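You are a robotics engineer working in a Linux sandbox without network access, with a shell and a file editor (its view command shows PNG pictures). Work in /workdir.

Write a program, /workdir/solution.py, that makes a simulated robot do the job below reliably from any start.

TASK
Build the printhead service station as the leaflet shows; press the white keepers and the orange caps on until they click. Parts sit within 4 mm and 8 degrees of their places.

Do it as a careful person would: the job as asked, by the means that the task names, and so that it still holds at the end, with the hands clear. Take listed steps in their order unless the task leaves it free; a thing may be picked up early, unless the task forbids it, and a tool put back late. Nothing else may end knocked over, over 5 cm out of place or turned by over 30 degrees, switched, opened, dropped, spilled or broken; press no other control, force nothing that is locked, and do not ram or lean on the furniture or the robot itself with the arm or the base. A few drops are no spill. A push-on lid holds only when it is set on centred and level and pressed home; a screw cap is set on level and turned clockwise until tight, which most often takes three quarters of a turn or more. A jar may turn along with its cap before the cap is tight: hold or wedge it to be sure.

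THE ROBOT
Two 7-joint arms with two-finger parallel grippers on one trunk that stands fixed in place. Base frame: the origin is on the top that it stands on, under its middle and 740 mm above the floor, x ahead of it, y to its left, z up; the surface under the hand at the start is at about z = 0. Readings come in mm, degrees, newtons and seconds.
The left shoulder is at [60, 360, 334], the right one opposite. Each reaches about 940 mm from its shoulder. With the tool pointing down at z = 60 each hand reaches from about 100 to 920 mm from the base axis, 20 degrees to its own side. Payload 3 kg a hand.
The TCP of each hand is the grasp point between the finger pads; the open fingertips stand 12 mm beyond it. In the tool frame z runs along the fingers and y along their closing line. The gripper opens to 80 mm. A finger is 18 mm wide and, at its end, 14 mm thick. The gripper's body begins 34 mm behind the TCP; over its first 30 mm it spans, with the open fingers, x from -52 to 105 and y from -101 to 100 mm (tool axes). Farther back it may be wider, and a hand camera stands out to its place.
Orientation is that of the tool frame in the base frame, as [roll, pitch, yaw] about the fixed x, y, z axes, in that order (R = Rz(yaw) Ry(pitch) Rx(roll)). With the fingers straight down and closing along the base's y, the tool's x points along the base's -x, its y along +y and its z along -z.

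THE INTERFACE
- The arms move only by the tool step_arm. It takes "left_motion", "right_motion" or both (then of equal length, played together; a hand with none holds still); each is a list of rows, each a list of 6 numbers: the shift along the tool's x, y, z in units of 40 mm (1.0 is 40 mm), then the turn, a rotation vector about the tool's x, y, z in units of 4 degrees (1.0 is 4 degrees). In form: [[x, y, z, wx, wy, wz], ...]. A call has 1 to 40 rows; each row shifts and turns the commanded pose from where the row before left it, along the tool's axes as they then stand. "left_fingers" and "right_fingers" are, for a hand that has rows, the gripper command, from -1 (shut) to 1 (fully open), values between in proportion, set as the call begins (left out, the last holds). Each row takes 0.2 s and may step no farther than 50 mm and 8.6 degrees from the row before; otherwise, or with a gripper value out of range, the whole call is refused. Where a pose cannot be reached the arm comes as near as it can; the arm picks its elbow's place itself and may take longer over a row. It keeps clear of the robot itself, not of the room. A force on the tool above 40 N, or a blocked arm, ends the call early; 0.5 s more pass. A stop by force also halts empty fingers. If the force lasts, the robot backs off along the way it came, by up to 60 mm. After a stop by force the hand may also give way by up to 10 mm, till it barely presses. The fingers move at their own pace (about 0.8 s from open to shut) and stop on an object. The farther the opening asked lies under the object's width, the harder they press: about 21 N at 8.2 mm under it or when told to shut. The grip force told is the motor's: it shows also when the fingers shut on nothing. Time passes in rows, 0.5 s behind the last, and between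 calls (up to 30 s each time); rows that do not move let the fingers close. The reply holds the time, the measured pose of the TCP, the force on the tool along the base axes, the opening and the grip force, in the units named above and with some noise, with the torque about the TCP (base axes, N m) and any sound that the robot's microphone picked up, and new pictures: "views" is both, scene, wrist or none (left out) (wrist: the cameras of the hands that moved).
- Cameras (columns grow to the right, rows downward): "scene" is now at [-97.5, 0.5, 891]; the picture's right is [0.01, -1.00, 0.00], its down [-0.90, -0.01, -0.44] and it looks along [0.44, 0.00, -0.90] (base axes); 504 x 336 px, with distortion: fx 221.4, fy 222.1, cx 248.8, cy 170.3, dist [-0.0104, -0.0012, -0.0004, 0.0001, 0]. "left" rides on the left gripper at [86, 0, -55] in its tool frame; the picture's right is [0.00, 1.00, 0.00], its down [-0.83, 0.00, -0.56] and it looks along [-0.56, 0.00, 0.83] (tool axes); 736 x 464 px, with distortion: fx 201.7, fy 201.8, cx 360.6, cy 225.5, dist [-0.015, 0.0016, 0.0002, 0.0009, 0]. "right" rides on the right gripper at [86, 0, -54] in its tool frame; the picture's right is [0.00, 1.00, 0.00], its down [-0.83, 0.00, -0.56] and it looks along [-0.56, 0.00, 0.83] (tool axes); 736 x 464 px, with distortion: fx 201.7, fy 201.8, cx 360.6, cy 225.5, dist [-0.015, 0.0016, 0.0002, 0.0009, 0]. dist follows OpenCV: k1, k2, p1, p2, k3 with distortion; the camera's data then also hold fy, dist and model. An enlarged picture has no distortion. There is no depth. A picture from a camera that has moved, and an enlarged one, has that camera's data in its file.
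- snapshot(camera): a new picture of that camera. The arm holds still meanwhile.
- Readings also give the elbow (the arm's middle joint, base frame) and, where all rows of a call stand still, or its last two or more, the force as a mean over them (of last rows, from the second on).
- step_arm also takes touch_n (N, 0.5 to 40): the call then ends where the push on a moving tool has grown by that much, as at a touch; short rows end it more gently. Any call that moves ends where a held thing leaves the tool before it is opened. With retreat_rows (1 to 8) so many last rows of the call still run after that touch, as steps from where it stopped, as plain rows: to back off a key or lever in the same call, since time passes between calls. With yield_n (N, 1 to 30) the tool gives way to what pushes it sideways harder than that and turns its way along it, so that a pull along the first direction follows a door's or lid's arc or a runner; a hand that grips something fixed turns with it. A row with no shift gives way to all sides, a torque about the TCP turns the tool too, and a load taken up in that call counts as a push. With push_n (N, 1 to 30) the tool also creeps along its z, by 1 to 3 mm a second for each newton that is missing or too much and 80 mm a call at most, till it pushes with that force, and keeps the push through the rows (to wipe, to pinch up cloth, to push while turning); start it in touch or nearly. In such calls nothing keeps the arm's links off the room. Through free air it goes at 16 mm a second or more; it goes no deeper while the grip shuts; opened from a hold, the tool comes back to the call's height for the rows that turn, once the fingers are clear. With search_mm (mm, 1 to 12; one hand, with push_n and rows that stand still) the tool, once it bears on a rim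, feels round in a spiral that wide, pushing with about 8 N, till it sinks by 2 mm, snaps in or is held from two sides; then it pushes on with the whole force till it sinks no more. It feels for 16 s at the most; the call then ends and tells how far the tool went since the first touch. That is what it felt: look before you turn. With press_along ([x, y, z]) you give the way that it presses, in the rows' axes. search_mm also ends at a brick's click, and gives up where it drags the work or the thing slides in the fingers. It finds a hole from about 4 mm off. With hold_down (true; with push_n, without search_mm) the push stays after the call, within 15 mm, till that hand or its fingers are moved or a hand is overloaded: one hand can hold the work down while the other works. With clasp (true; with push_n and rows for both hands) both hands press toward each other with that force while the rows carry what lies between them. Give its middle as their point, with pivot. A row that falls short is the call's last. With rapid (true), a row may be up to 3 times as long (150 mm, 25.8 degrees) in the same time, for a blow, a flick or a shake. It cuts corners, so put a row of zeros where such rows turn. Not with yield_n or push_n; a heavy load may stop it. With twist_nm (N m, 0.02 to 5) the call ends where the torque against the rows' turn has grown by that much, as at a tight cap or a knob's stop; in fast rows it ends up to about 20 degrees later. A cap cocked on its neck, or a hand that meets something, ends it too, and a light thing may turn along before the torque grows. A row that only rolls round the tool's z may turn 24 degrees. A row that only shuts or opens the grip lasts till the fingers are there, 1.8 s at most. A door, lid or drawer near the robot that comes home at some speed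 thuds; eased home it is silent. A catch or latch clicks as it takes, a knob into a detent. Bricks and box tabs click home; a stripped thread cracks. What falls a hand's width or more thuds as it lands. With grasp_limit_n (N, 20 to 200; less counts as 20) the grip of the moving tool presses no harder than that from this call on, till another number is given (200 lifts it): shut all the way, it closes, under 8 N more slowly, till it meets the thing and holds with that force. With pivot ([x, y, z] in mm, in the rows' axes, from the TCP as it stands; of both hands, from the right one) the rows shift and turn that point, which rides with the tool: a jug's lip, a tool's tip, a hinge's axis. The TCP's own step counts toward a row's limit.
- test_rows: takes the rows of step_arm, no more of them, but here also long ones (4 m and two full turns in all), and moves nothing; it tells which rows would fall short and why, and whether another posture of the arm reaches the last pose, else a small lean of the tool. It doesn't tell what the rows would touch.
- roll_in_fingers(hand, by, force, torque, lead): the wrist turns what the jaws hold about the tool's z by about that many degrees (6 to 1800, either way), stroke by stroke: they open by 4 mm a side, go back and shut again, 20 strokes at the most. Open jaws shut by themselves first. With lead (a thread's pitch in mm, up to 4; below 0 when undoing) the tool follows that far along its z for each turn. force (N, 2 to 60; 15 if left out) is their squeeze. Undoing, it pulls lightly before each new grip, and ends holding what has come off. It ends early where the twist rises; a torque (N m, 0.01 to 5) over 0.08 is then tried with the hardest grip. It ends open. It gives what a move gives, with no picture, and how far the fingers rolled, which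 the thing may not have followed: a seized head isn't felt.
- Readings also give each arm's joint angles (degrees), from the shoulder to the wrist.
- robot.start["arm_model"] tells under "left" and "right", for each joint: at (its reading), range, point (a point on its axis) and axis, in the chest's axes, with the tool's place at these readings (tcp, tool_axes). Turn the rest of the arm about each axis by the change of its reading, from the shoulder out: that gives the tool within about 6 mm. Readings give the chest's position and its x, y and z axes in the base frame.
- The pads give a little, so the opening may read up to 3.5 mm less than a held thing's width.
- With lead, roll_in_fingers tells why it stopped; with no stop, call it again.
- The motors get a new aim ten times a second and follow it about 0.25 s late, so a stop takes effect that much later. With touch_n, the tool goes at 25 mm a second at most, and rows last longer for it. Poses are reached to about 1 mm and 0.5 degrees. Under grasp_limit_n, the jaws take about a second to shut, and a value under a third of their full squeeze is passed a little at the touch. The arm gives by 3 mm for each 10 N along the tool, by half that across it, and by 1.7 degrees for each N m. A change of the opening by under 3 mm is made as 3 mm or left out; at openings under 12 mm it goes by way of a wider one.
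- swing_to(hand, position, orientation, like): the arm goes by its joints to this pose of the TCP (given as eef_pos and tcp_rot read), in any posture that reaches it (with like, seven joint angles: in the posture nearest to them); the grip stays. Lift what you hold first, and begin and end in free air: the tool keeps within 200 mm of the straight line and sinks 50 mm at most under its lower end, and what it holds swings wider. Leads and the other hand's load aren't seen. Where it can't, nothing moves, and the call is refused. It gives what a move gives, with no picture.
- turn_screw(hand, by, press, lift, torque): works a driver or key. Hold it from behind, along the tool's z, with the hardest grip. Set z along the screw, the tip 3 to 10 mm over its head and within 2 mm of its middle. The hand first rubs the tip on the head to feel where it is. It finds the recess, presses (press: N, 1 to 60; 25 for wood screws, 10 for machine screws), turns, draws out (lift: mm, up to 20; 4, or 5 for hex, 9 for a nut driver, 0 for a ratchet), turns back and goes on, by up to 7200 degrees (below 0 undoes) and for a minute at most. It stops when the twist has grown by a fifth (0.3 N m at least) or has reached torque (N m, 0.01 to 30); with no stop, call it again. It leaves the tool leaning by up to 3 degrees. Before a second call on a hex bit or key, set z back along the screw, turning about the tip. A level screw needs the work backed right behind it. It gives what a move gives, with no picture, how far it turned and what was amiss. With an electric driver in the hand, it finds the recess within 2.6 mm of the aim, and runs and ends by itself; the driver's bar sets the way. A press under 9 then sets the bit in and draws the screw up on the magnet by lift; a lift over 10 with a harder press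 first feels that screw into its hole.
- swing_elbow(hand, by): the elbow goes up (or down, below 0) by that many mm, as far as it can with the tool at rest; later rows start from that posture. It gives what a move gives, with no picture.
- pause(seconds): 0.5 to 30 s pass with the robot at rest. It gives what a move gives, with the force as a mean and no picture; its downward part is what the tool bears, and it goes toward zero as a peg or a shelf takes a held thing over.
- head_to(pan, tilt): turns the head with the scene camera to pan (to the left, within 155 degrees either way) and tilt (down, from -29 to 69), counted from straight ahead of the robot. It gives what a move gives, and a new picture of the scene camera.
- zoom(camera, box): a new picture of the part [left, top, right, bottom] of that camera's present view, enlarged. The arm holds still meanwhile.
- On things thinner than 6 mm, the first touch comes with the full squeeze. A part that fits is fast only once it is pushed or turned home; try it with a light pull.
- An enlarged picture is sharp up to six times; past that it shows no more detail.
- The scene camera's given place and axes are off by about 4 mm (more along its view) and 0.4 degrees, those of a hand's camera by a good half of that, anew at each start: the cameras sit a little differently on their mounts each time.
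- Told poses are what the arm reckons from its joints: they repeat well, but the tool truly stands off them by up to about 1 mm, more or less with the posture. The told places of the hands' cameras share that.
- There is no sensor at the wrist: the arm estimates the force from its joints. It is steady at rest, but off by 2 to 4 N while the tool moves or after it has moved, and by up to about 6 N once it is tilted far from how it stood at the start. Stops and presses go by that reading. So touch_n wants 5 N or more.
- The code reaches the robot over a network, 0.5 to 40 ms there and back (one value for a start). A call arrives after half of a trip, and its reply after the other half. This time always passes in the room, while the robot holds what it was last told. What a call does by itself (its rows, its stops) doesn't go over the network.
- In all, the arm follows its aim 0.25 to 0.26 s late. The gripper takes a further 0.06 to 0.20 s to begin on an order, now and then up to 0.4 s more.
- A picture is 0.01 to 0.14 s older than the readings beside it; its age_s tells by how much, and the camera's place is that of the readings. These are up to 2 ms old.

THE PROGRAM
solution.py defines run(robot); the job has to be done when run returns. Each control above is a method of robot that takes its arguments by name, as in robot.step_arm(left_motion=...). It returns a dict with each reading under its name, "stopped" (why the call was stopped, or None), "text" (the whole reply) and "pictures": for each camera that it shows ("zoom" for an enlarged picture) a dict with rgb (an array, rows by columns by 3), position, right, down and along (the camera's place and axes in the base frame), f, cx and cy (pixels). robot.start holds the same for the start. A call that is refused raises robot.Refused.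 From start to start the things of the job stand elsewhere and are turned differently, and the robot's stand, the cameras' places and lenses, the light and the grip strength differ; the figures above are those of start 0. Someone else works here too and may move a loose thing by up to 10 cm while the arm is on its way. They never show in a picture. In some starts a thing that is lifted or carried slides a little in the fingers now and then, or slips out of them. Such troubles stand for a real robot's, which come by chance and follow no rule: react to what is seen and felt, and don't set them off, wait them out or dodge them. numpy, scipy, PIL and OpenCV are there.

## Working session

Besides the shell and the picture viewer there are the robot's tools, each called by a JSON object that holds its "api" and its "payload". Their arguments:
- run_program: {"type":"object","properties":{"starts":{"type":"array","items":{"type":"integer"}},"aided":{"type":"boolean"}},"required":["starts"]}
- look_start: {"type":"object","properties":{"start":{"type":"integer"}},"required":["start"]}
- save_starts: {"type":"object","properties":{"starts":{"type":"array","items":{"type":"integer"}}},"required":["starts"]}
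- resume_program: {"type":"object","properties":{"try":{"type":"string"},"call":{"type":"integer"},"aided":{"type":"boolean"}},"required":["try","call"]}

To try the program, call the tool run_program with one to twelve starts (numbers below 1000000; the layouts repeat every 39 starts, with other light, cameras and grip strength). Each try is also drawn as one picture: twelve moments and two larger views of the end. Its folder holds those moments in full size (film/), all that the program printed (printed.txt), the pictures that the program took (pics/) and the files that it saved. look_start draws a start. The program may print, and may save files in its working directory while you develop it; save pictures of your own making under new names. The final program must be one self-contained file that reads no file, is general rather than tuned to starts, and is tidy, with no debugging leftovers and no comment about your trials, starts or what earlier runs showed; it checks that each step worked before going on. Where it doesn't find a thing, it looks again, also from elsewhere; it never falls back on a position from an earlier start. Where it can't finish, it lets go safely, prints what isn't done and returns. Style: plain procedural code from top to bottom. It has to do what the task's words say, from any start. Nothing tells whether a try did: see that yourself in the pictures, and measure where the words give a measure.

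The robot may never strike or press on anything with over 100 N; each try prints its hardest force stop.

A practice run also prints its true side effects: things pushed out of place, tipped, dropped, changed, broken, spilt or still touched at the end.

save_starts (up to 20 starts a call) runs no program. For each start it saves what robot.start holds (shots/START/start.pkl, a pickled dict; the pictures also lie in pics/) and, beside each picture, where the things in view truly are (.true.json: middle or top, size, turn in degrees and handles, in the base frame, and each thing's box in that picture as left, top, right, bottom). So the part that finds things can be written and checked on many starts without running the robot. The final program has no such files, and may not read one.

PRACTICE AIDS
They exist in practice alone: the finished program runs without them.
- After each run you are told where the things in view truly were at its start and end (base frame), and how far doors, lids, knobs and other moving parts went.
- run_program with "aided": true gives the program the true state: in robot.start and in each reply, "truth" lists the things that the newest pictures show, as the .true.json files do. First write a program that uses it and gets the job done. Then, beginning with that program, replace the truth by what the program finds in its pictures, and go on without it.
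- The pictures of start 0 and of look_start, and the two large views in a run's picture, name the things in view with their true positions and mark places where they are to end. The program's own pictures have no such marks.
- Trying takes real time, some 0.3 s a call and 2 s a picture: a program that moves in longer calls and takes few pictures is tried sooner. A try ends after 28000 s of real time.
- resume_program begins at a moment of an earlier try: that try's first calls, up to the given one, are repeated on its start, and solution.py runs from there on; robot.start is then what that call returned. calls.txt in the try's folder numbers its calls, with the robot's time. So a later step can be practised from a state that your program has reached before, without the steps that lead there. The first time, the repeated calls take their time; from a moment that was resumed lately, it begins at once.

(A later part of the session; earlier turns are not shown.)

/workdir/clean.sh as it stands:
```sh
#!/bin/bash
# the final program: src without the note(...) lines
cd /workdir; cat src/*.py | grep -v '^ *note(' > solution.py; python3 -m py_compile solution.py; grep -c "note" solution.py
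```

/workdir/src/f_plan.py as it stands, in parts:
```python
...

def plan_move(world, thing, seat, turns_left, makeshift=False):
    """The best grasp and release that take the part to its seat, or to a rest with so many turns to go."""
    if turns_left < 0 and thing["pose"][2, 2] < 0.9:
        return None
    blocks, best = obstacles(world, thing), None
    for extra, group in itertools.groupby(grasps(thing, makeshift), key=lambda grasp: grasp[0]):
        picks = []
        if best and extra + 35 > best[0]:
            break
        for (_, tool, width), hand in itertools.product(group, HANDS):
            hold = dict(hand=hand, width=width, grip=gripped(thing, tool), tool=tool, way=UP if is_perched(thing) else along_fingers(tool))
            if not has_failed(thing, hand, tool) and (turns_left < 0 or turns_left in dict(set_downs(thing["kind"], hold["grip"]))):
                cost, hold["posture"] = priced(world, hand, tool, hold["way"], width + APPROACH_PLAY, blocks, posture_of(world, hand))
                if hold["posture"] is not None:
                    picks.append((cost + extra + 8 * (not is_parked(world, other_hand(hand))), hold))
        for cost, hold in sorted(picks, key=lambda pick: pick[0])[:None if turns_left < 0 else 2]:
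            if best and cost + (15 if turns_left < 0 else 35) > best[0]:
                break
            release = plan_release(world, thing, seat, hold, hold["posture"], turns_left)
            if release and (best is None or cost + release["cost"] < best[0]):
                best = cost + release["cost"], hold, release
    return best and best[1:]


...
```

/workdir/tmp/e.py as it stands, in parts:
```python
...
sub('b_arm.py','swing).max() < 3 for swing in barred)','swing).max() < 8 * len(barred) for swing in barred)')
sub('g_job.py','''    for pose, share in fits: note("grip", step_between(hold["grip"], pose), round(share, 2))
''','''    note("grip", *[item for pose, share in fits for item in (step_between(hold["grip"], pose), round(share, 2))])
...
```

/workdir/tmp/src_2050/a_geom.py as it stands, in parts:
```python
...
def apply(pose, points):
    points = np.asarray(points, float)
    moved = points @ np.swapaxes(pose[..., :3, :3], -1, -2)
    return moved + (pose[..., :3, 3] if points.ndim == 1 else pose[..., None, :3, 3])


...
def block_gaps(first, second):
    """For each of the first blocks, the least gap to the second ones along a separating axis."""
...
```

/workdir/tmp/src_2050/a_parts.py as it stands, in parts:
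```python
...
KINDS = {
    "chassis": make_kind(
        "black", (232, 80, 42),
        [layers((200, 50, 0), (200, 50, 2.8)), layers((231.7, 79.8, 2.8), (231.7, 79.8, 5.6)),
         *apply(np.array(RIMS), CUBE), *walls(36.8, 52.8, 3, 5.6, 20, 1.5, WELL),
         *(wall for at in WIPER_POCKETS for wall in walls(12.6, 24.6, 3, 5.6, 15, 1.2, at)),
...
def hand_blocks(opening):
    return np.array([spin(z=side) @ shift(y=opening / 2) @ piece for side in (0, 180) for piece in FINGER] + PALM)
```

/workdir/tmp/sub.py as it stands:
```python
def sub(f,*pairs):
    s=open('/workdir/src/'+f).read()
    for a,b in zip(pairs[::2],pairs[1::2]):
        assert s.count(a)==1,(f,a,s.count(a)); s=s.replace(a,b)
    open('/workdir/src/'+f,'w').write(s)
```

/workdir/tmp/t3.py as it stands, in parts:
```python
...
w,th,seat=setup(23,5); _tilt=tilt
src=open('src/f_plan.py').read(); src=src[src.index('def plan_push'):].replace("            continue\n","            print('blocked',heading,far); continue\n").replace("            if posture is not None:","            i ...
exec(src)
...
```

```bash
cd /workdir && cat src/c_edges.py src/d_move.py; cat tmp/wedge.py; cat tmp/sub.py; cat tmp/plan.py
```

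```text
# ---------------------------------------------------------------- fitting shapes to the edges in pictures

EDGE_STEP = 0.35


def project(view, points):
    seen = apply(inverse(view["eye"]), points)
    return view["f"] * seen[..., :2] / np.maximum(seen[..., 2:], 1.0) + view["centre"]


def rays_through(view, pixels):
    flat = (np.asarray(pixels, float) - view["centre"]) / view["f"]
    return unit(np.concatenate([flat, np.ones_like(flat[..., :1])], axis=-1) @ view["eye"][:3, :3].T)


def on_level(view, pixels, height):
    rays, eye = rays_through(view, pixels), view["eye"][:3, 3]
    return eye + rays * (height - eye[2]) / np.minimum(rays[..., 2:], -1e-3)


def in_picture(view, pixels, border):
    rows, columns = view["rgb"].shape[:2]
    return ((pixels >= border) & (pixels <= np.array([columns, rows]) - 1 - border)).all(axis=-1)


def across(view, points, directions):
    along = unit(project(view, points + 0.01 * unit(directions)) - project(view, points))
    return along[:, ::-1] * [1, -1]


def sample(image, pixels):
    pixels = pixels.astype(np.float32)
    return cv2.remap(image, pixels[..., 0], pixels[..., 1], cv2.INTER_LINEAR, borderMode=cv2.BORDER_REPLICATE)


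def visible_edges(view, shape, pose, others):
    """Points (in the shape's frame) on those of its edges that show past the other shapes, with their directions."""
    eye = view["eye"][:3, 3]
    ends = shape["points"][shape["edges"]]
    facing = np.einsum("eij,ej->ei", shape["normals"], apply(inverse(pose), eye) - ends[:, 0]) > 0
    sharp = np.einsum("ej,ej->e", shape["normals"][:, 0], shape["normals"][:, 1]) < 0.9
    ends = ends[(facing[:, 0] != facing[:, 1]) | (facing[:, 0] & sharp)]
    length = np.linalg.norm(np.diff(project(view, apply(pose, ends)), axis=1)[:, 0], axis=1)
    counts = np.clip(np.ceil(length / np.clip(length.sum() / 150, 3, 9)), 1, 150).astype(int)
    directions = np.repeat(ends[:, 1] - ends[:, 0], counts, axis=0)
    part = np.concatenate([(np.arange(n) + 0.5) / n for n in counts])
    points = np.repeat(ends[:, 0], counts, axis=0) + part[:, None] * directions
    keep = in_picture(view, project(view, apply(pose, points)), 4)
    points, directions = points[keep], directions[keep]
    placed = apply(pose, points)
    pixels, normals = project(view, placed), across(view, placed, directions @ pose[:3, :3].T)
    distance = np.linalg.norm(placed - eye, axis=1)
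    (one, one_normal), (two, two_normal) = (cast(shape, pose, eye, rays_through(view, pixels + side * normals))
                                            for side in (-0.3, 0.3))
    slack = 0.3 + 2 * distance / view["f"]
    folded = (np.einsum("ij,ij->i", one_normal, two_normal) < 0.9) & (np.minimum(one, two) > distance - slack)
    stepped = (np.maximum(one, two) > distance + 2 * slack) & (np.minimum(one, two) > distance - slack - 2)
    keep = folded | stepped
    for other, other_pose in others:
        for side in (-3, 3):
            keep &= cast(other, other_pose, eye, rays_through(view, pixels + side * normals))[0] > distance - 0.5
    return points[keep], directions[keep]


def edge_candidates(view, pixels, normals, reach):
    """Offsets and clearness (0 to 1) of the picture's edges along each normal."""
    offsets = np.arange(-reach - 2.0, reach + 3.0)
    line = pixels[:, None] + offsets[None, :, None] * normals[:, None]
    tangent = (normals[:, ::-1] * [1, -1])[:, None]
    profile = sum(sample(view["tone"], line + k * tangent) for k in (-2, 0, 2)) / 3
    slope = np.linalg.norm(profile[:, 2:] - profile[:, :-2], axis=2)
    before, middle, after = slope[:, :-2], slope[:, 1:-1], slope[:, 2:]
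    bend = np.minimum(before - 2 * middle + after, -1e-6)
    clear = np.where((middle > before) & (middle >= after), middle ** 3 / (middle ** 3 + EDGE_STEP ** 3), 0.0)
    return offsets[2:-2] + np.clip(0.5 * (before - after) / bend, -1, 1), clear * np.sqrt(np.minimum(middle / (4 * EDGE_STEP), 1))


def edge_terms(views, edges_in, pose, spread):
    """For the model's edge points: how a step of the pose moves them, and the picture's edges near them."""
    found = []
    for view in views:
        points, directions = edges_in(view, pose)
        if len(points):
            pixels, normals = project(view, apply(pose, points)), across(view, apply(pose, points), directions @ pose[:3, :3].T)
            slopes = [((project(view, apply(nudged(pose, step), points)) - pixels) * normals).sum(axis=1) / 0.01
                      for step in 0.01 * np.eye(6)]
            found.append((view, pixels, normals, np.transpose(slopes)))
    if not found:
        return None
    slopes = np.concatenate([entry[3] for entry in found])
    reach = int(np.clip(2.5 * np.linalg.norm(slopes * spread, axis=1).max(), 6, 90))
    offsets, clear = zip(*(edge_candidates(*entry[:3], reach) for entry in found))
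    return slopes, np.concatenate(offsets), np.concatenate(clear)


def search_step(slopes, clear, spread):
    """The step, of many tried within the spread, that brings the most model points onto edges."""
    reach = clear.shape[1] // 2
    blur = max(1.2, reach / 14)
    kernel = np.exp(-0.5 * (np.subtract.outer(np.arange(2 * reach + 1), np.arange(2 * reach + 1)) / blur) ** 2)
    chosen = np.arange(0, len(slopes), len(slopes) // 300 + 1)
    support = np.pad((clear[chosen, :, None] * kernel).max(axis=1), ((0, 0), (1, 1)))
    steps = RANDOM.normal(0, 1, (5000, 6))
    columns = np.clip(np.rint(steps * spread @ slopes[chosen].T).astype(int) + reach + 1, 0, 2 * reach + 2)
    scores = support[np.arange(len(chosen)), columns].mean(axis=1) - 0.002 * (steps ** 2).sum(axis=1)
    return steps[np.argmax(scores)] * spread, blur


def fit_edges(views, edges_in, start, spread):
    """The pose near the start whose edges best match the pictures, and the share of its edges that were found."""
    pose, spread, share = start, np.array(spread, float), 0.0
    for stage in range(3):
        terms = edge_terms(views, edges_in, pose, spread * (stage == 0))
        if terms is None:
            return start, 0.0
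        slopes, offsets, clear = terms
        step, blur = search_step(slopes, clear, spread) if stage == 0 else (np.zeros(6), 1.2)
        for width in (1.5 * blur, blur, blur, 1.5, 1.0):
            weights = clear * np.exp(-0.5 * ((offsets - (slopes @ step)[:, None]) / width) ** 2)
            support = weights.sum(axis=1)
            targets = (weights * offsets).sum(axis=1) / np.maximum(support, 1e-9)
            trust = support / (support + 0.15)
            weighted = slopes.T * trust / (3 * width) ** 2
            step = np.linalg.solve(weighted @ slopes + np.diag(spread ** -2.0),
                                   weighted @ targets - step_between(start, pose) / spread ** 2)
            share = trust.mean()
        pose = nudged(pose, step)
    return pose, share


def fit_shape(view, shape, start, spread, others):
    return fit_edges([view], lambda seen, pose: visible_edges(seen, shape, pose, others), start, spread)


# ---------------------------------------------------------------- moving and looking


def call(world, method, **arguments):
    reply = getattr(world["robot"], method)(**arguments)
    world["now"].update(reply)
    world["clicks"] += "snap" in reply["text"]
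    return reply


def rows_between(start, goal, stride):
    step = step_between(start, goal)
    count = int(np.ceil(max(np.linalg.norm(step[:3]) / stride, np.linalg.norm(step[3:]) / 6, 1)))
    return [np.r_[step[:3] @ axes / 40 / count, step[3:] @ axes / 4 / count].tolist()
            for axes in (nudged(start, step * k / count)[:3, :3] for k in range(count))]


def in_reach(world, hand, goal):
    rows = rows_between(world["aim"][hand], goal, 25)[:40]
    return "fall short" not in world["robot"].test_rows(**{hand + "_motion": rows})["text"]


def glide(world, hand, goal, stride=25.0, **options):
    """Moves the tool straight to the goal; tells whether it got there."""
    rows = rows_between(world["aim"][hand], goal, stride)
    for first in range(0, len(rows), 40):
        if call(world, "step_arm", **{hand + "_motion": rows[first:first + 40]}, **options)["stopped"]:
            break
    arrived = not world["now"]["stopped"] and near(tool_of(world, hand), goal, 4, 2)
    world["aim"][hand] = goal if arrived else tool_of(world, hand)
    return arrived


def set_fingers(world, hand, opening, **options):
    command = float(np.clip(opening / 40 - 1, -1, 1))
    call(world, "step_arm", **{hand + "_motion": [[0.0] * 6] * 3, hand + "_fingers": command}, **options)


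def open_wide(world, hand):
    if world["now"][hand + "_width"] < 75:
        set_fingers(world, hand, 80)


def stands_as(world, hand, posture):
    """Whether the arm's links are about where the posture has them."""
    now, wanted = ball_centres(world["arms"][hand], np.array([posture_of(world, hand), posture]))
    return np.linalg.norm(now - wanted, axis=1).max() < 50


def swing(world, hand, goal):
    """Brings the arm to the posture by a clear way; tells whether it got there."""
    arm, barred = world["arms"][hand], []
    for _ in range(6):
        route = plan_swings(world, hand, goal, barred) if sum((swung[7:] == goal).all() for swung in barred) < 3 else None
        if route is None:
            break
        hops = [(posture, node) for before, node in zip([posture_of(world, hand), *route], route)
                for posture in np.linspace(before, node, int(np.abs(node - before).max() / 90) + 2)[1:]]
        for posture, node in hops:
            tool = tool_in(arm, posture)
            angles = Rotation.from_matrix(tool[:3, :3]).as_euler("xyz", degrees=True)
            try:
                call(world, "swing_to", hand=hand, position=tool[:3, 3].tolist(), orientation=angles.tolist(), like=posture.tolist())
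            except world["robot"].Refused:
                barred.append(np.r_[posture_of(world, hand), node])
                break
            if world["now"]["stopped"]:
                world["aim"][hand] = tool_of(world, hand)
                return False
            world["aim"][hand] = tool
            world["trail"][hand].append(posture)
            if not stands_as(world, hand, posture):
                break
        else:
            return True
    world["unreached"][hand].append(goal)
    return False


def swing_to_pose(world, hand, tool):
    choices = stances(world, hand, tool, 80, obstacles(world))
    posture = best_stance(choices, posture_of(world, hand))[1]
    return posture is not None and swing(world, hand, posture)


def parking_posture(arm, hand):
    postures = postures_for(arm, shift(430, 520 * side_of(hand), 330) @ pointing_down(180 + 20 * side_of(hand)))
    return postures[np.argmin(np.abs(postures[:, [0, 2, 4]]).sum(axis=1))]


def is_parked(world, hand):
    return stands_as(world, hand, world["other posture"][other_hand(hand)])


def park(world, hand):
    """Puts the arm aside, where it leaves the bench to the other one."""
    return is_parked(world, hand) or swing(world, hand, world["other posture"][other_hand(hand)])


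def enlarge(world, hand, box):
    picture = call(world, "zoom", camera=hand, box=[float(edge) for edge in box])["pictures"]["zoom"]
    tool = frame([picture["right"], picture["down"], picture["along"]], picture["position"]) @ inverse(MOUNT)
    tool[:3, 3] = (tool[:3, 3] + world["now"][hand + "_eef_pos"]) / 2
    return dict(rgb=picture["rgb"], tone=cv2.GaussianBlur(np.sqrt(picture["rgb"].astype(np.float32) + 4), (0, 0), 0.9),
                hand=hand, tool=tool, eye=tool @ world["mount"][hand], f=picture["f"],
                centre=np.array([picture["cx"], picture["cy"]]), opening=world["now"][hand + "_width"],
                postures={each: posture_of(world, each) for each in HANDS})


def look(world, hand, points, margin):
    """An enlarged picture from the hand's camera that holds the points, with a margin in mm round them."""
    lens = world["robot"].start["pictures"][hand]
    whole = np.array(lens["rgb"].shape[1::-1], float)
    camera = dict(eye=tool_of(world, hand) @ world["mount"][hand], f=lens["f"], centre=np.array([lens["cx"], lens["cy"]]))
    pixels = project(camera, (np.reshape(points, (-1, 1, 3)) + margin * np.r_[np.eye(3), -np.eye(3)]).reshape(-1, 3))
    half = whole / 2 * np.clip((np.ptp(pixels, axis=0) / whole).max(), 1 / 6, 0.7)
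    middle = np.clip((pixels.min(axis=0) + pixels.max(axis=0)) / 2, half, whole - half)
    return enlarge(world, hand, np.r_[middle - half, middle + half])


def finger_edges(view, pose):
    """Points on the fingers' sharp edges, in the frame of the camera as it should sit."""
    lines = np.concatenate([(FINGER_LINES + [0, view["opening"] / 2, 0]) * [1, side, 1] for side in (-1, 1)])
    lines = apply(inverse(MOUNT), lines)
    points = np.concatenate([np.linspace(first, second, 16)[1:-1] for first, second in lines])
    keep = in_picture(view, project(view, apply(pose, points)), 5)
    return points[keep], np.repeat(lines[:, 1] - lines[:, 0], 14, axis=0)[keep]


def calibrate_camera(world, hand):
    """Finds how the camera sits on its mount from where it sees the open fingers; tells whether they were found."""
    views = [dict(look(world, hand, apply(tool_of(world, hand), [0, side * 48, -3]), 19), eye=MOUNT) for side in (-1, 1)]
    pose, share = fit_edges(views, finger_edges, MOUNT, [2.5, 2.5, 2.5, 0.25, 0.25, 0.25])
    world["mount"][hand] = MOUNT @ inverse(pose) @ MOUNT
    note('calibrated', step_between(MOUNT, world['mount'][hand]), share)
    return share > 0.7


def make_world(robot):
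    arms = {hand: read_arm(robot.start, hand) for hand in HANDS}
    world = dict(robot=robot, now=dict(robot.start), arms=arms, things=[], held=None, mount=dict.fromkeys(HANDS, MOUNT),
                 room=leaflet_blocks(shift(445), 700), bench=(-700, 700), mishaps=[], clicks=0, dismissed=[], stale=True, dragged=False)
    world["bench tint"], world["trail"], world["unreached"] = {}, {hand: [] for hand in HANDS}, {hand: [] for hand in HANDS}
    world["aim"] = {hand: tool_of(world, hand) for hand in HANDS}
    world["other posture"] = {other_hand(hand): parking_posture(arms[hand], hand) for hand in HANDS}
    return world


def leaflet_blocks(foot, width):
    """The leaning leaflet, from the middle of its lower edge, and the wall behind it."""
    return foot @ np.array([spin(y=35) @ block(0, 60, -width / 2, width / 2, 0, 330), block(195, 300, -1500, 1500, 0, 1500)])
exec(open('/workdir/devlib.py').read())
rng=np.random.default_rng(1)
def stage(kind):
    n=[k for k,_ in STEPS].index(kind)+ (1 if kind in('keeper','wiper','spring') else 2)
    return np.concatenate([KINDS['chassis']['blocks'],*(s@KINDS[k]['blocks'] for k,s in STEPS[:n])])
def samples(kind,n):
    B=stage(kind); out=[]
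    while len(out)<n:
        rest=RESTS[rng.choice([1,2,2,3] if KINDS[kind]['round'] else [0,1,2,3,2,3,4])]
        x,y=rng.uniform(-26,113),rng.uniform(-37,37); h=rng.uniform(0,180) if rng.random()<0.6 else rng.choice([0,90])+rng.normal(0,5)
        p=resting(kind,spin(z=h)@rest,x,y,6.05); th=dict(kind=kind,pose=p,failed=[],seat=None)
        pts=apply(p,KINDS[kind]['shape']['points'])
        if rng.random()<0.4: p=shift(y=np.sign(y)*(37-np.abs(pts[:,1]).max()))@p; th['pose']=p; pts=apply(p,KINDS[kind]['shape']['points'])
        dense=np.concatenate([pts*a+pts.mean(0)*(1-a) for a in (1,0.7,0.4,0)])
        if point_gaps(dense,B[1:]).min()<=0 or np.abs(pts[:,1]).max()>37.2 or pts[:,0].max()>113.2: continue
        m=middle_of(th)
        if kind in('keeper','cap') and point_gaps(m*[1,1,0]+[0,0,28],B)<0.1: continue   # under the sled
        out.append(th)
    return B,out
def ok(B,th,opts,play,closed=True):
    for c,tool,width in opts:
        pieces=tool@hand_blocks(width+play)
        if block_gaps(pieces,B).min()<0.3: continue
        if block_gaps(shift(z=65)@pieces,B).min()<0.3 or block_gaps(shift(z=15)@pieces,B).min()<0.3: continue
        if closed:
            g=gripped(th,tool); wd=np.ptp(apply(g,KINDS[th['kind']]['shape']['points'])[:,1])
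            if block_gaps((tool@hand_blocks(wd))[:6],B).min()<0: continue
        return c
    return None
if __name__=='__main__':
  for kind in sys.argv[1:]:
    B,S=samples(kind,30); r=[]
    t0=time.time()
    for th in S:
        a=grasps(th); m=grasps(th,True)
        r.append([ok(B,th,a,10) is not None, ok(B,th,m,10) is not None, ok(B,th,m,5) is not None])
    print(kind,np.mean(r,axis=0),round(time.time()-t0),flush=True)
def sub(f,*pairs):
    s=open('/workdir/src/'+f).read()
    for a,b in zip(pairs[::2],pairs[1::2]):
        assert s.count(a)==1,(f,a,s.count(a)); s=s.replace(a,b)
    open('/workdir/src/'+f,'w').write(s)

ALL=('pad','hood','spring','wiper','sled','keeper','cap')
PLAN={47:{'seat':ALL,'height':10,'scatter':1.0},86:{'seat':ALL,'height':15,'scatter':2.0},89:{'seat':ALL,'height':25,'scatter':1.5},84:{'seat':ALL,'height':8,'scatter':3.0}}
```

```bash
cd /workdir && cat src/e_find.py
```

```text
# ---------------------------------------------------------------- telling things from the bench by colour

TINTS = np.float32([[1, -0.5, 1 / 3], [-1, -0.5, 1 / 3], [0, 1, 1 / 3]])
BENCH = [(x, y, 0) for x in (130, 440) for y in (-430, 560)]


def disc(radius):
    return cv2.getStructuringElement(cv2.MORPH_ELLIPSE, (2 * round(radius) + 1,) * 2)


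def widened(mask, radius):
    return cv2.dilate(mask.astype(np.uint8), disc(radius)) > 0


def patched(mask, per_mm):
    """The mask with narrow gaps closed and small holes filled."""
    closed = cv2.morphologyEx(mask.astype(np.uint8), cv2.MORPH_CLOSE, disc(1.2 * per_mm))
    _, holes, stats, _ = cv2.connectedComponentsWithStats(1 - closed, connectivity=4)
    return (closed > 0) | (stats[:, cv2.CC_STAT_AREA] < 600 * per_mm ** 2)[holes]


def outline(view, solids):
    """The pixels that the convex solids cover."""
    mask = np.zeros(view["rgb"].shape[:2], np.uint8)
    for corners in apply(inverse(view["eye"]), solids):
        ahead, behind = corners[corners[:, 2] > 10], corners[corners[:, 2] <= 10, None]
        if len(ahead):
            cuts = ahead + (behind - ahead) * (ahead[:, 2:] - 10) / (ahead[:, 2:] - behind[..., 2:])
            corners = np.r_[ahead, cuts.reshape(-1, 3)]
            pixels = view["f"] * corners[:, :2] / corners[:, 2:] + view["centre"]
            cv2.fillConvexPoly(mask, cv2.convexHull(np.rint(8 * pixels).astype(np.int32)), 1, shift=3)
    return mask > 0


def robot_outline(world, view):
    mask = outline(view, apply(np.concatenate([STAND, view["tool"] @ hand_blocks(view["opening"])[:7]]), CUBE))
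    directions = unit(np.array([way for way in itertools.product((-1, 0, 1), repeat=3) if any(way)], float))
    for hand, arm in world["arms"].items():
        centres = ball_centres(arm, view["postures"][hand])
        ahead = (apply(inverse(view["eye"]), centres)[:, 2] > arm["radius"]) & ((arm["link"] < 5) | (hand != view["hand"]))
        mask |= outline(view, centres[ahead, None] + (arm["radius"][ahead, None, None] + 8) * directions)
    return widened(mask, 3)


def sort_colours(world, view):
    """Adds to the view which pixels show the bench and which show each of the things' colours."""
    tints = np.log(cv2.GaussianBlur(view["rgb"].astype(np.float32), (0, 0), 1.0) + 10) @ TINTS
    seen, known, per_mm = ~robot_outline(world, view), world["bench tint"], view["f"] / view["eye"][2, 3]
    if view["hand"] not in known:
        known[view["hand"]] = np.median(tints[seen & outline(view, [BENCH])], axis=0)
    bench = known[view["hand"]]
    alike = seen & (np.linalg.norm((tints - bench)[..., :2], axis=2) < 0.1) & (tints[..., 2] > bench[2] - 0.8)
    for thing in station_of(world):
        alike &= ~outline(view, hull_of(thing["kind"], thing["pose"]))
    if alike.mean() > 0.03:
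        bench = np.median(tints[alike], axis=0)
    redness, blueness, brightness = np.moveaxis(tints - bench, 2, 0)
    weight, lit = (sum(part * cv2.blur(np.float32(image), (round(mm * per_mm),) * 2) for mm, part in ((60, 1), (130, 0.05)))
                   for image in (alike, alike * brightness))
    brightness = brightness - lit / (weight + 0.001)
    colours = dict(orange=redness > 0.28, blue=blueness > 0.7, green=(redness < -0.3) & (blueness < 0.45))
    coloured = colours["orange"] | colours["blue"] | colours["green"]
    neutral = (blueness > 0.11) & ~coloured
    colours["grey"] = neutral & ~widened(coloured, 2)
    colours["pale"] = colours["grey"] & (brightness > -0.1)
    colours["any"] = coloured | neutral
    view.update(seen=seen, per_mm=per_mm, neutral=neutral, redness=redness, brightness=brightness,
                colours={colour: patched(mask, per_mm) for colour, mask in colours.items()})
    return view


# ---------------------------------------------------------------- recognising things by their outlines

PATCH = 96


def station_of(world):
    return [thing for thing in world["things"] if thing["seat"] is not None]


def loose_of(world, kind):
    return [thing for thing in world["things"] if thing["seat"] is None and thing["kind"] == kind]


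def place_station(world, pose):
    for thing in station_of(world):
        thing["pose"] = pose @ thing["seat"]


def join_station(world):
    """Makes the kind of thing that the chassis and the parts in it are together."""
    pieces = [(KINDS[thing["kind"]], thing["seat"]) for thing in station_of(world)] or [(KINDS["chassis"], shift())]
    solids = [apply(seat, solid) for kind, seat in pieces for solid in kind["shape"]["solids"]]
    KINDS["station"] = make_kind("any", KINDS["chassis"]["size"], solids, blocks=[seat @ piece for kind, seat in pieces for piece in kind["blocks"]])


def hull_of(kind, pose):
    return apply(pose, KINDS[kind]["shape"]["points"])[None] if KINDS[kind]["round"] else apply(pose @ KINDS[kind]["blocks"], CUBE)


def cover(view, kind, pose):
    """The pixels that such a thing covers, and those of them that must show its colour: a pale thing's sides take on the bench's."""
    hull = hull_of(kind, pose)
    whole = outline(view, hull)
    return whole, outline(view, np.maximum(hull, [-np.inf, -np.inf, hull[..., 2].max() - 3])) if KINDS[kind]["colour"] == "pale" else whole


def evidence(world, view, kind):
    """The pixels that speak for a loose thing of the kind, and those that speak against it."""
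    colour = KINDS[kind]["colour"]
    mask = view["colours"][colour] & view["seen"]
    against = view["seen"] & ~(view["colours"][colour] | view["neutral"])
    leaflet = outline(view, apply(world["room"][:1], CUBE))
    if leaflet.any():
        thick = cv2.morphologyEx(np.uint8(mask & ~leaflet), cv2.MORPH_OPEN, disc(3 * view["per_mm"])) > 0
        mask = mask & (thick | ~widened(leaflet, 6 * view["per_mm"]))
    for thing in station_of(world) if kind != "station" else ():
        own = KINDS[thing["kind"]]["colour"]
        if own == colour or {own, colour} <= {"pale", "grey", "black"}:
            covered = widened(outline(view, hull_of(thing["kind"], thing["pose"])), 2.5 * view["per_mm"])
            if own == "black":
                tips = widened(outline(view, apply(thing["pose"] @ POST_TIPS, CUBE)), 2.5 * view["per_mm"])
                covered = tips | covered & ~view["colours"]["pale"]
            mask = mask & ~covered
    return mask, against


def cut_out(view, spot, kind, image):
    """A small view of the image round the spot, about twice as wide as a thing of the kind."""
    centre = project(view, spot)
    scale = PATCH / 2.2 * apply(inverse(view["eye"]), spot)[2] / view["f"] / np.linalg.norm(KINDS[kind]["size"])
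    small = cv2.warpAffine(cv2.GaussianBlur(np.float32(image), (0, 0), max(0.3 / scale, 0.3)),
                           np.c_[scale * np.eye(2), PATCH / 2 - scale * centre], (PATCH, PATCH))
    return dict(rgb=small, eye=view["eye"], f=view["f"] * scale, centre=(view["centre"] - centre) * scale + PATCH / 2)


def match_outlines(view, blob, against, kind, level):
    """For each way that the kind can rest: how well its outline covers the blob and spares what is against it, and the pose."""
    spot = on_level(view, np.argwhere(blob).mean(axis=0)[::-1], level + KINDS[kind]["size"].min() / 2)
    patch, contra = cut_out(view, spot, kind, blob), cut_out(view, spot, kind, against)["rgb"]
    pro, area = patch["rgb"], blob.sum() * (patch["f"] / view["f"]) ** 2
    matches = []
    for rest in [spin(), spin(z=180)] if kind == "station" else RESTS[kind in ALIKE_BOTH_WAYS_UP:4 if KINDS[kind]["round"] else 6]:
        best = -np.inf, None
        for heading in [0] if KINDS[kind]["round"] and abs(rest[2, 2]) > 0.9 else np.arange(0, 180, 7.5):
            pose = resting(kind, spin(z=heading) @ rest, *spot[:2], level)
            shown, lit = cover(patch, kind, pose)
            left, top, width, height = cv2.boundingRect(shown.astype(np.uint8))
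            gains, losses = (cv2.matchTemplate(weights, np.float32(mask[top:top + height, left:left + width]), cv2.TM_CCORR)
                             for weights, mask in ((pro, shown), (contra, lit)))
            _, gain, _, corner = cv2.minMaxLoc(gains - losses)
            score = gain / max(area, 0.6 * lit.sum())
            if score > best[0]:
                middle = middle_of(dict(kind=kind, pose=pose))
                best = score, shift(*on_level(patch, project(patch, middle) + corner - [left, top], middle[2]) - middle) @ pose
        matches.append(best)
    return matches


def levels_under(world, view, pixel, kind):
    """The heights on which a thing that shows at the pixel may rest: the bench, or parts of the station."""
    if kind == "station" or not world["mishaps"]:
        return [0.0]
    size, levels = KINDS[kind]["size"], set()
    for piece in [block(-900, 900, -900, 900, -1, 0), *(world["things"][0]["pose"] @ KINDS["station"]["blocks"])]:
        top = apply(piece, [0, 0, 1])[2]
        spot = on_level(view, pixel, top + size.min() / 2) - [0, 0, size.min() / 2]
        if np.linalg.norm(piece[:3, :2]) > 5 and point_gaps(spot, piece[None]) < size.min() / 2:
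            levels.add(round(top))
    under = on_level(view, pixel, size.min() / 2) * [1, 1, 0]
    if point_gaps(under, blocks_of(world["things"][0])) < 0.1:
        levels.discard(0)
    return sorted(levels)


def sightings(world, view, kind, mask, against):
    """Blobs in the view that may be things of the kind, each with the poses that match it."""
    count, blobs, stats, centres = cv2.connectedComponentsWithStats(mask.astype(np.uint8))
    size, eye, found = np.sort(KINDS[kind]["size"]), view["eye"][:3, 3], []
    for k in range(1, count):
        spot, ray = on_level(view, centres[k], 8), rays_through(view, centres[k])
        area = stats[k, cv2.CC_STAT_AREA] * (np.linalg.norm(spot - eye) / view["f"]) ** 2 * (ray @ view["eye"][:3, 2]) ** 3
        on_bench = world["bench"][0] < spot[1] < world["bench"][1] and spot[0] > -60 and point_gaps(spot, world["room"][:2]) > 2
        if not on_bench or not 0.3 * size[0] * size[1] < area < 2.6 * size[1] * size[2]:
            continue
        blob, levels = blobs == k, levels_under(world, view, centres[k], kind)
        rim = widened(blob, 7) & ~widened(blob, 3) & view["seen"]
        if any(levels) or (rim & view["colours"]["any"]).sum() < 0.6 * rim.sum():
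            matches = sorted((match for level in levels for match in match_outlines(view, blob, against, kind, level)), key=lambda match: -match[0])
            if matches and matches[0][0] > 0.4:
                cut = (widened(blob, 3) & ~view["seen"]).any() or blob.sum() > blob[2:-2, 2:-2].sum()
                found.append(dict(kind=kind, pose=matches[0][1], score=matches[0][0] - 0.4 * cut, view=view,
                                  poses=[pose for score, pose in matches[:10] if score > matches[0][0] - 0.2]))
    return found


def agreement(view, kind, pose, mask, against):
    """How far the view's colours bear such a thing out (1 at best), with the share of the thing that shows."""
    inside, lit = cover(view, kind, pose)
    shown = lit & view["seen"]
    if shown.sum() < 20:
        return 0.0, 0.0
    spilt = mask & widened(inside, 5 * view["per_mm"]) & ~inside
    score = (shown.sum() - 0.3 * (shown & ~mask).sum() - 1.2 * (shown & against).sum() - spilt.sum()) / shown.sum()
    if KINDS[kind]["colour"] in ("pale", "grey"):
        dim, bright = np.percentile(view["brightness"][shown], (35, 70))
        score += 0.5 * np.clip((dim - 0.28 if KINDS[kind]["colour"] == "pale" else 0.33 - bright) / 0.3, -1, 0.3)
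    return score, (shown.sum() / lit.sum() * in_picture(view, project(view, hull_of(kind, pose)), 0).mean()) ** 3


def hollow_end(view, kind, pose):
    """1 where the view shows that the part's hollow end lies as the pose has it, -1 where it is the other way round, else 0."""
    for height, side in ((KINDS[kind]["size"][2], 1), (0, -1)) if kind in ("cap", "keeper") else ():
        way = view["eye"][:3, 3] - apply(pose, [0, 0, height])
        spots = ([(x, y, height) for x in np.arange(-4, 4.1, 0.5) for y in (-6, 0, 6)] if kind == "cap"
                 else discs((0.7, height), (2, height), (5.3, height)))
        pixels = project(view, apply(pose, spots))
        if (side * pose[:3, 2] @ unit(way) - 0.32) * view["f"] / np.linalg.norm(way) > 0.45 and in_picture(view, pixels, 2).all():
            if kind == "cap":
                return side if np.percentile(sample(view["redness"], pixels[None]), 4) < 0.2 else -side
            middle, inner, rim = sample(view["brightness"], pixels.reshape(3, -1, 2))
            return -side if np.percentile([middle, inner], 25) < np.median(rim) - 0.3 else side
    return 0


def hand_shape(opening):
    return make_shape(apply(hand_blocks(opening)[:7], CUBE))


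def blockers(view, things):
    """What may hide parts of a thing in the view: the hand and those of the things that are near."""
    near_by = [thing for thing in things if in_picture(view, project(view, apply(blocks_of(thing), CUBE)), -200).any()]
    return [(hand_shape(view["opening"]), view["tool"]), *((KINDS[thing["kind"]]["shape"], thing["pose"]) for thing in near_by)]


def same_rest(kind, first, second, mm):
    """Whether two poses of a part are nearly the same, but for turns that leave it looking alike."""
    apart = np.linalg.norm(middle_of(dict(kind=kind, pose=first)) - middle_of(dict(kind=kind, pose=second)))
    along = first[:3, 0] @ second[:3, 0]
    return apart < mm and first[:3, 2] @ second[:3, 2] > 0.96 and (KINDS[kind]["round"] or (along if kind == "station" else abs(along)) > 0.96)


def is_upright(thing):
    return thing["pose"][2, 2] > 0.9


def is_perched(thing):
    """Whether a loose part lies on something other than the bench."""
    return lowest(blocks_of(thing)) > 2 or np.abs(thing["pose"][2, :3]).max() < 0.998


def slanted(views, proofs, kind, start):
    """The pose near the start, at any slant, whose outlines best cover the kind's colour in all the views."""
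    middle = middle_of(dict(kind=kind, pose=start))
    weights = [1.2 * mask - 0.2 * view["seen"] - 0.6 * against for view, (mask, against) in zip(views, proofs)]
    patches = [cut_out(view, middle, kind, image) for view, image in zip(views, weights)]
    best, centred = (-np.inf, start), shift(z=KINDS[kind]["size"][2] / 2)
    for size in np.r_[0, np.geomspace(1, 0.12, 500)]:
        step = size * RANDOM.normal(0, [4, 4, 4, 20, 20, 20]) * (RANDOM.random(6) < 0.5)
        pose = nudged(best[1] @ centred, step) @ inverse(centred)
        gain = sum(patch["rgb"][outline(patch, hull_of(kind, pose))].sum() for patch in patches)
        best = max(best, (gain, pose), key=lambda option: option[0])
    return best[1]


def refined(world, views, kind, start):
    """The pose near the start that fits the views' edges best, and the share of them that was found."""
    others = {id(view): blockers(view, station_of(world) if kind != "station" else []) for view in views}
    perched = is_perched(dict(kind=kind, pose=start))
    spread = np.array([2, 2, 2, 5, 5, 5] if perched else [3, 3, 0.1, 0.03, 0.03, 5], float)
    if KINDS[kind]["round"] and abs(start[2, 2]) > 0.9:
        spread[5] = 0.03
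    pose, share = fit_edges(views, lambda view, pose: visible_edges(view, KINDS[kind]["shape"], pose, others[id(view)]), start, spread)
    if KINDS[kind]["round"] and abs(pose[2, 2]) < 0.99:
        pose = pose @ spin(z=heading_of(pose[2]))
    return (pose if perched else settled(kind, pose)), share


def likelihood(world, views, proofs, kind, pose, known):
    """How well the views' colours bear the pose out, with a little extra for a likely rest and for a known pose."""
    scores, weights = np.transpose([agreement(view, kind, pose, *proof) for view, proof in zip(views, proofs)])
    likely = kind != "cap" and pose[2, 2] > (-0.7 if world["mishaps"] else 0.9)
    wrong_way = sum(hollow_end(view, kind, pose) for view in views) < 0
    return scores @ weights / (weights.sum() + 0.15) - 0.3 * wrong_way + 0.11 * likely + 0.12 * any(same_rest(kind, pose, old, 8) for old in known)


def recognise(world, views, kind, known):
    """The things of the kind that the views show, the likeliest first; poses like the known ones are preferred."""
    proofs, found, size = [evidence(world, view, kind) for view in views], [], KINDS[kind]["size"].max()
    blobs = [blob for view, proof in zip(views, proofs) for blob in sightings(world, view, kind, *proof)]
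    for blob in sorted(blobs, key=lambda blob: -blob["score"]):
        if any(np.linalg.norm(middle_of(blob) - middle_of(thing)) < 0.5 * size for thing in found):
            continue
        starts, options = blob["poses"] + [old for old in known if np.linalg.norm(old[:3, 3] - blob["pose"][:3, 3]) < size], []
        close = blob["view"]["per_mm"] > 2.5
        if close and len(views) > 1 and point_gaps(middle_of(blob) * [1, 1, 0], blocks_of(world["things"][0])) < size / 2:
            starts += [slanted(views, proofs, kind, start) for start in starts]
        for start in starts:
            pose, share = refined(world, views if close else [blob["view"]], kind, start)
            score = likelihood(world, views, proofs, kind, pose, known) + 0.6 * share + 0.6 * close * (share - 0.65)
            options.append(dict(kind=kind, pose=pose, share=share, score=score))
        found.append(max(options, key=lambda thing: thing["score"]))
        note("  seen", kind, middle_of(found[-1]), found[-1]["pose"][2, :3], round(found[-1]["score"], 2), round(found[-1]["share"], 2), "|", [(round(float(o["score"]), 2), round(float(o["share"]), 2)) for o in sorted(options, key=lambda o: -o["score"])[1:6]])
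    return sorted(found, key=lambda thing: -thing["score"])


# ---------------------------------------------------------------- surveying the bench

# Rounds of viewpoints, as (x, distance to the hand's own side, heading, tilt).
VIEWPOINTS = [[(350, 400, 180, 19), (350, 120, 180, 19)],
              [(420, 540, 180, 14), (420, 250, 180, 14), (400, -10, 180, 14)],
              [(300, 230, 90, 20), (300, 230, 270, 20)]]
# How far (mm) round its supposed place a part is looked for: one whose way round is in doubt, and one that has gone astray.
CLOSE_LOOK, WIDE_LOOK = 30, 110
LEAFLET_WIDTH = 420
GRID_X, GRID_Y = np.arange(200, 620, 4), np.arange(-800, 800, 4)
GRID = np.stack(np.broadcast_arrays(GRID_X[:, None], GRID_Y, 0), axis=-1)


def map_bench(views):
    """For a grid over the bench: the cells that some view shows, that some view shows bare, and that some view shows pale."""
    shown, bare, pale = np.zeros((3, len(GRID_X), len(GRID_Y)), bool)
    for view in views:
        pixels = project(view, GRID)
        seen, taken, light = (sample(np.uint8(mask), pixels) > 0 for mask in (view["seen"], view["colours"]["any"], view["colours"]["pale"]))
        seen &= in_picture(view, pixels, 1)
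        shown, bare, pale = shown | seen, bare | seen & ~taken, pale | seen & light
    return shown, bare, pale


def large_patches(world, shown, covered):
    """The cells at the back of the bench that lie under things of some size."""
    at_back = (GRID[..., 0] > 420) & (GRID_Y > world["bench"][0] + 50) & (GRID_Y < world["bench"][1] - 50)
    return cv2.morphologyEx(np.uint8(covered), cv2.MORPH_OPEN, np.ones((11, 15), np.uint8)) & shown & at_back


def find_leaflet(world, shown, bare, pale):
    """Finds the bench's ends and the lower edge of the leaflet."""
    world["bench"] = GRID_Y[bare[GRID_X < 440].mean(axis=0) > 0.3][[0, -1]] + [-20, 20]
    large = large_patches(world, shown, ~bare)
    front = large.argmax(axis=0)
    sheet = large.any(axis=0) & pale[np.minimum(front + 2, len(GRID_X) - 1), np.arange(len(GRID_Y))]
    sheet &= np.abs(GRID_X[front] - np.median(GRID_X[front[sheet]] if sheet.any() else 0)) < 25
    sheet = max(np.split(np.flatnonzero(sheet), np.flatnonzero(np.diff(GRID_Y[sheet]) > 100) + 1), key=len)
    if len(sheet) > 60:
        slope, foot = theilslopes(GRID_X[front[sheet]] - 2, GRID_Y[sheet], method="joint")[:2]
        middle, width = GRID_Y[sheet[[0, -1]]].mean(), LEAFLET_WIDTH + abs(LEAFLET_WIDTH - np.ptp(GRID_Y[sheet])) + 4
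        world["room"] = leaflet_blocks(shift(foot + slope * middle, middle) @ spin(z=-np.degrees(slope)), width)


def find_bystanders(world, shown, bare):
    """Adds to the room whatever else of some size stands at the back."""
    known = np.concatenate([STAND, *(blocks_of(thing) for thing in world["things"])])
    beside_leaflet = np.abs(apply(inverse(world["room"][0]), GRID)[..., 1]) > 1.15
    covered = cv2.morphologyEx(np.uint8(~bare & beside_leaflet & (point_gaps(GRID, known) > 10)), cv2.MORPH_CLOSE, disc(2))
    large = large_patches(world, shown, covered)
    others = [block(GRID_X[top] - 4, GRID_X[top] + 120, GRID_Y[left] - 10, GRID_Y[left + across_it - 1] + 10, 0, 56)
              for left, top, across_it, _, area in cv2.connectedComponentsWithStats(large)[2][1:] if area > 40]
    world["room"] = np.array([*world["room"][:2], *others])


def steps_left(world):
    return [(kind, seat) for kind, seat in STEPS if not any(thing["seat"] is seat for thing in world["things"])]


def take_stock(world, views):
    """Renews where the station and the loose parts are; tells whether all were found."""
    before = world["things"]
    join_station(world)
    stations = recognise(world, views, "station", [thing["pose"] for thing in before[:1]])
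    if not stations or stations[0]["score"] < 1.05:
        return False
    world["things"] = station_of(world) or [dict(kind="chassis", seat=shift())]
    place_station(world, stations[0]["pose"])
    wanted = [kind for kind, _ in steps_left(world)]
    candidates = [found for kind in dict.fromkeys(wanted)
                  for found in recognise(world, views, kind, [old["pose"] for old in before if old["kind"] == kind]) if found["score"] > 0.85 - 0.15 * is_perched(found)]
    for found in candidates:
        dismissed = sum(np.linalg.norm(middle_of(found) - place) < 10 for place in world["dismissed"])
        found["score"] -= 0.3 * is_perched(found) + 0.3 * dismissed
    for found in sorted(candidates, key=lambda found: -found["score"]):
        kind, pose = found["kind"], found["pose"]
        if kind in wanted and all(point_gaps(middle_of(found), blocks_of(thing)) > 3 for thing in world["things"] if thing["seat"] is None):
            plain = is_upright(found) and not is_perched(found) and kind != "cap"
            thing = next((old for old in before if old["kind"] == kind and old["seat"] is None and same_rest(kind, pose, old["pose"], 8)),
                         dict(kind=kind, seat=None, failed=[], doubt=0 if plain else CLOSE_LOOK))
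            world["things"].append(dict(thing, pose=pose, doubt=min(thing["doubt"], CLOSE_LOOK)))
            wanted.remove(kind)
    return not wanted


def survey(world):
    """Looks over the whole bench, from ever more places until everything is found; tells whether it was."""
    views = []
    for viewpoints in VIEWPOINTS:
        for hand in sorted(HANDS, key=lambda hand: is_parked(world, hand)):
            for x, y, heading, tilt in viewpoints if park(world, other_hand(hand)) else ():
                if swing_to_pose(world, hand, shift(x, y * side_of(hand), 400) @ pointing_down(heading, tilt)):
                    open_wide(world, hand)
                    views += [sort_colours(world, enlarge(world, hand, [218, top, 518, top + 189])) for top in (5, 120)]
        if views:
            shown, bare, pale = map_bench(views)
            find_leaflet(world, shown, bare, pale)
            complete = take_stock(world, views)
            find_bystanders(world, shown, bare)
            if complete:
                return True
    return False
```

```bash
cd /workdir && cp -r src tmp/src_2230 && python3 - <<'E'
exec(open('tmp/sub.py').read())
sub('f_plan.py',
'''def plan_move(world, thing, seat, turns_left, makeshift=False):''',
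'''def shuts_freely(thing, hold, blocks):
    """Whether the fingers meet nothing but the part as they close on it."""
    width = np.ptp(apply(hold["grip"], KINDS[thing["kind"]]["shape"]["points"])[:, 1])
    return block_gaps(hold["tool"] @ hand_blocks(width)[:6], blocks).min() > 0


def plan_move(world, thing, seat, turns_left, makeshift=False):''',
'''                if hold["posture"] is not None:
                    picks''',
'''                if hold["posture"] is not None and shuts_freely(thing, hold, blocks):
                    picks''')
E
./build.sh devtail.py; cat devlib.py | head -40; cat tmp/plan_all.py; time python3 tmp/wedge.py keeper cap
```

```text
# offline helpers (development only)
import pickle,sys,glob,time,json
sys.path.insert(0,'/workdir')
for _f in sorted(glob.glob('/workdir/src/*.py')): exec(compile(open(_f).read(),_f,'exec'))
from mont import mont
def note(*a): pass
np.set_printoptions(suppress=True,linewidth=170,precision=2)
exec(open('/workdir/devtruth.py').read())
def load_view(path):
    d=pickle.load(open(path,'rb')); d['rgb']=cv2.imdecode(d.pop('png'),1)
    d['tone']=cv2.GaussianBlur(np.sqrt(d['rgb'].astype(np.float32)+4),(0,0),0.9); return d
def load_survey(run):
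    V=[load_view(f'{run}/v{n:03d}.pkl') for n in range(1,9)]
    T=pickle.load(open(f'{run}/truth.pkl','rb')); return V,T
def save(path,rgb): cv2.imwrite(path,np.ascontiguousarray(rgb[...,::-1]))
def tile(ims,cols):
    H=max(i.shape[0] for i in ims);W=max(i.shape[1] for i in ims)
    ims=[np.pad(i,((0,H-i.shape[0]),(0,W-i.shape[1]),(0,0))) for i in ims]
    while len(ims)%cols: ims.append(ims[0]*0)
    return np.vstack([np.hstack(ims[i:i+cols]) for i in range(0,len(ims),cols)])
class _R: pass
def world_for(run):
    s=int(run.split('start')[1]); r=_R(); r.start=pickle.load(open(f'shots/{s%39 if s%39<26 else 0}/start.pkl','rb'))
    w=make_world(r); w['bench tint']={}; return w
def survey_of(run):
    V,T=load_survey(run); w=world_for(run); M=pickle.load(open(run+'/mount.pkl','rb')); w['mount']=M
    for v in V: v['postures']=v['posture']; v['eye']=v['tool']@M[v['hand']]; sort_colours(w,v)
    return w,V,T
def world_at(run,n,start=None):
    """world + colour-sorted view as they were when view n of a dev run was taken"""
    w=world_for(run); v=load_view(f'{run}/v{n:03d}.pkl')
    for k in (5,9):
        s=load_view(f'{run}/v{k:03d}.pkl'); sort_colours(w,s)
    w['things']=[dict(t,failed=[]) for t in v['things']]; w['mount']=v['mount']; w['room']=v['room']
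    w['held']=None if v['held'] is None else w['things'][v['held']]
    join_station(w); return w,v
def draw(v,items,path=None):
    im=v['rgb'].copy()
    for kind,pose,col in items:
        pts,_=visible_edges(v,KINDS[kind]['shape'],pose,[])
exec(open('/workdir/devlib.py').read())
class R: pass
def load(s):
    T={}
    for f in glob.glob(f'shots/{s}/pics/*.true.json'):
        for t in json.load(open(f))['things']: T[t['name'],tuple(t['centre'])]=t
    for f in sorted(glob.glob(f'runs/0*_start{s}/v0[01]*.pkl'))[-40:]:
        v=pickle.load(open(f,'rb'))
        if v.get('time',99)<45:
            for t in v['truth'] or []:
                if not any(k[0]==t['name'] and np.linalg.norm(np.subtract(k[1],t['centre']))<5 for k in T): T[t['name'],tuple(t['centre'])]=t
    r=R(); r.start=pickle.load(open(f'shots/{s}/start.pkl','rb')); w=make_world(r); w['things']=truth_things(T.values()); w['room']=truth_room(T.values())
    for h in HANDS: w['now'][h+'_joint angles']=w['other posture'][other_hand(h)]
    return w
import os; ALL=os.environ.get('ALL')
def tilt(T): return int(round(np.degrees(np.arcsin(T[2,0]))))
for s in map(int,sys.argv[1:] if __name__=="__main__" else []):
    w=load(s); out=[]; t0=time.time()
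    for kind,seat in STEPS:
        c=[t for t in w['things'] if t['kind']==kind and t['seat'] is None]
        if not c: continue
        th=dict.setdefault(c[0],'failed',[]) or c[0]; o=kind+':'
        for _ in range(5):
            p=plan_transfer(w,th,seat)
            if p is None:
                q=plan_slide(w,th,seat)
                if q is None: o+='NONE%s'%th['pose'][:2,3].round(); break
                o+='PUSH(%s %d %s)'%(q['hand'][0],tilt(q['tool']),q['way'][:2].round()); th['pose']=shift(*q['way'])@th['pose']; continue
            p,r=p; h=p['hand']; oh=other_hand(h); w['now'][oh+'_joint angles']=w['other posture'][h]
            r1=plan_swings(w,h,p['posture'],[]); w['now'][h+'_joint angles']=p['posture']; w['trail'][h]+=r1 or []; w['held']=th; th['hold']=p
            r2=plan_swings(w,h,r['posture'],[]); w['trail'][h]+=r2 or []; w['held']=None; w['now'][h+'_joint angles']=r['posture']
            o+='[%s %d/%d c%d %s%s]'%(h[0],tilt(p['tool']),tilt(r['tool']),r['cost'],len(r1) if r1 else 'X',len(r2) if r2 else 'X')
            P=r['tool']@p['grip']
            if 'goal' in r: th['pose']=P; th['seat']=seat; break
            th['pose']=settled(kind,P)
        else: o+='LOOP'
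        out.append(o); ALL and print(o,round(time.time()-t0),flush=True)
    print(s,len(out),round(time.time()-t0),' '.join(o for o in out if ALL or any(k in o for k in('X','NONE','LOOP','PUSH','52'))),flush=True)
keeper [0.13 0.27 0.23] 196
cap [0.03 0.3  0.33] 148
real	5m46.774s
user	5m38.352s
sys	0m0.284s
```

```bash
cd /workdir && (ALL= timeout 500 python3 tmp/plan_all.py 3 8 > tmp/pa1.txt 2>&1 &) ; ./clean.sh; grep -n "note" solution.py; python3 -m pyflakes solution.py 2>&1 | head; python3 - <<'E'
import ast,re,collections
s=open('/workdir/solution.py').read(); t=ast.parse(s)
names=[n.name for n in t.body if isinstance(n,ast.FunctionDef)]
for n in t.body:
    if isinstance(n,ast.Assign):
        for x in ast.walk(n.targets[0]):
            if isinstance(x,ast.Name): names.append(x.id)
c=collections.Counter(x.id for x in ast.walk(t) if isinstance(x,ast.Name) and isinstance(x.ctx,ast.Load))
print('unused',[n for n in names if c[n]==0])
for f in ast.walk(t):
    if isinstance(f,ast.FunctionDef):
        st={x.id for x in ast.walk(f) if isinstance(x,ast.Name) and isinstance(x.ctx,ast.Store)}|{a.arg for a in f.args.args}
        ld={x.id for x in ast.walk(f) if isinstance(x,ast.Name) and isinstance(x.ctx,ast.Load)}
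        if st-ld-{'_'}: print(f.name,st-ld)
print(len(s.splitlines()),max(map(len,s.splitlines())))
E
sleep 200; cat tmp/pa1.txt
```

```text
1
1747:    """Takes the held part to its release; if that goes wrong, it is put back, or noted as fallen."""
python3.13: No module named pyflakes
unused []
1884 169
3 13 97 
8 13 66 
```

```bash
cd /workdir && python3 - <<'E'
exec(open('tmp/sub.py').read())
sub('g_job.py','it is put back, or noted as fallen.','it is put back, or counts as fallen.')
E
./clean.sh; python3 - <<'E'
import dis,builtins,types,importlib.util
spec=importlib.util.spec_from_file_location('s','/workdir/solution.py'); m=importlib.util.module_from_spec(spec); spec.loader.exec_module(m)
def walk(c):
    for i in dis.get_instructions(c):
        if i.opname=='LOAD_GLOBAL' and not hasattr(m,i.argval) and not hasattr(builtins,i.argval): print('undefined',c.co_name,i.argval)
    for k in c.co_consts:
        if isinstance(k,types.CodeType): walk(k)
walk(compile(open('/workdir/solution.py').read(),'s','exec')); print('checked')
E
cp solution.py tmp/clean_v1.py
```

```text
0
checked
```

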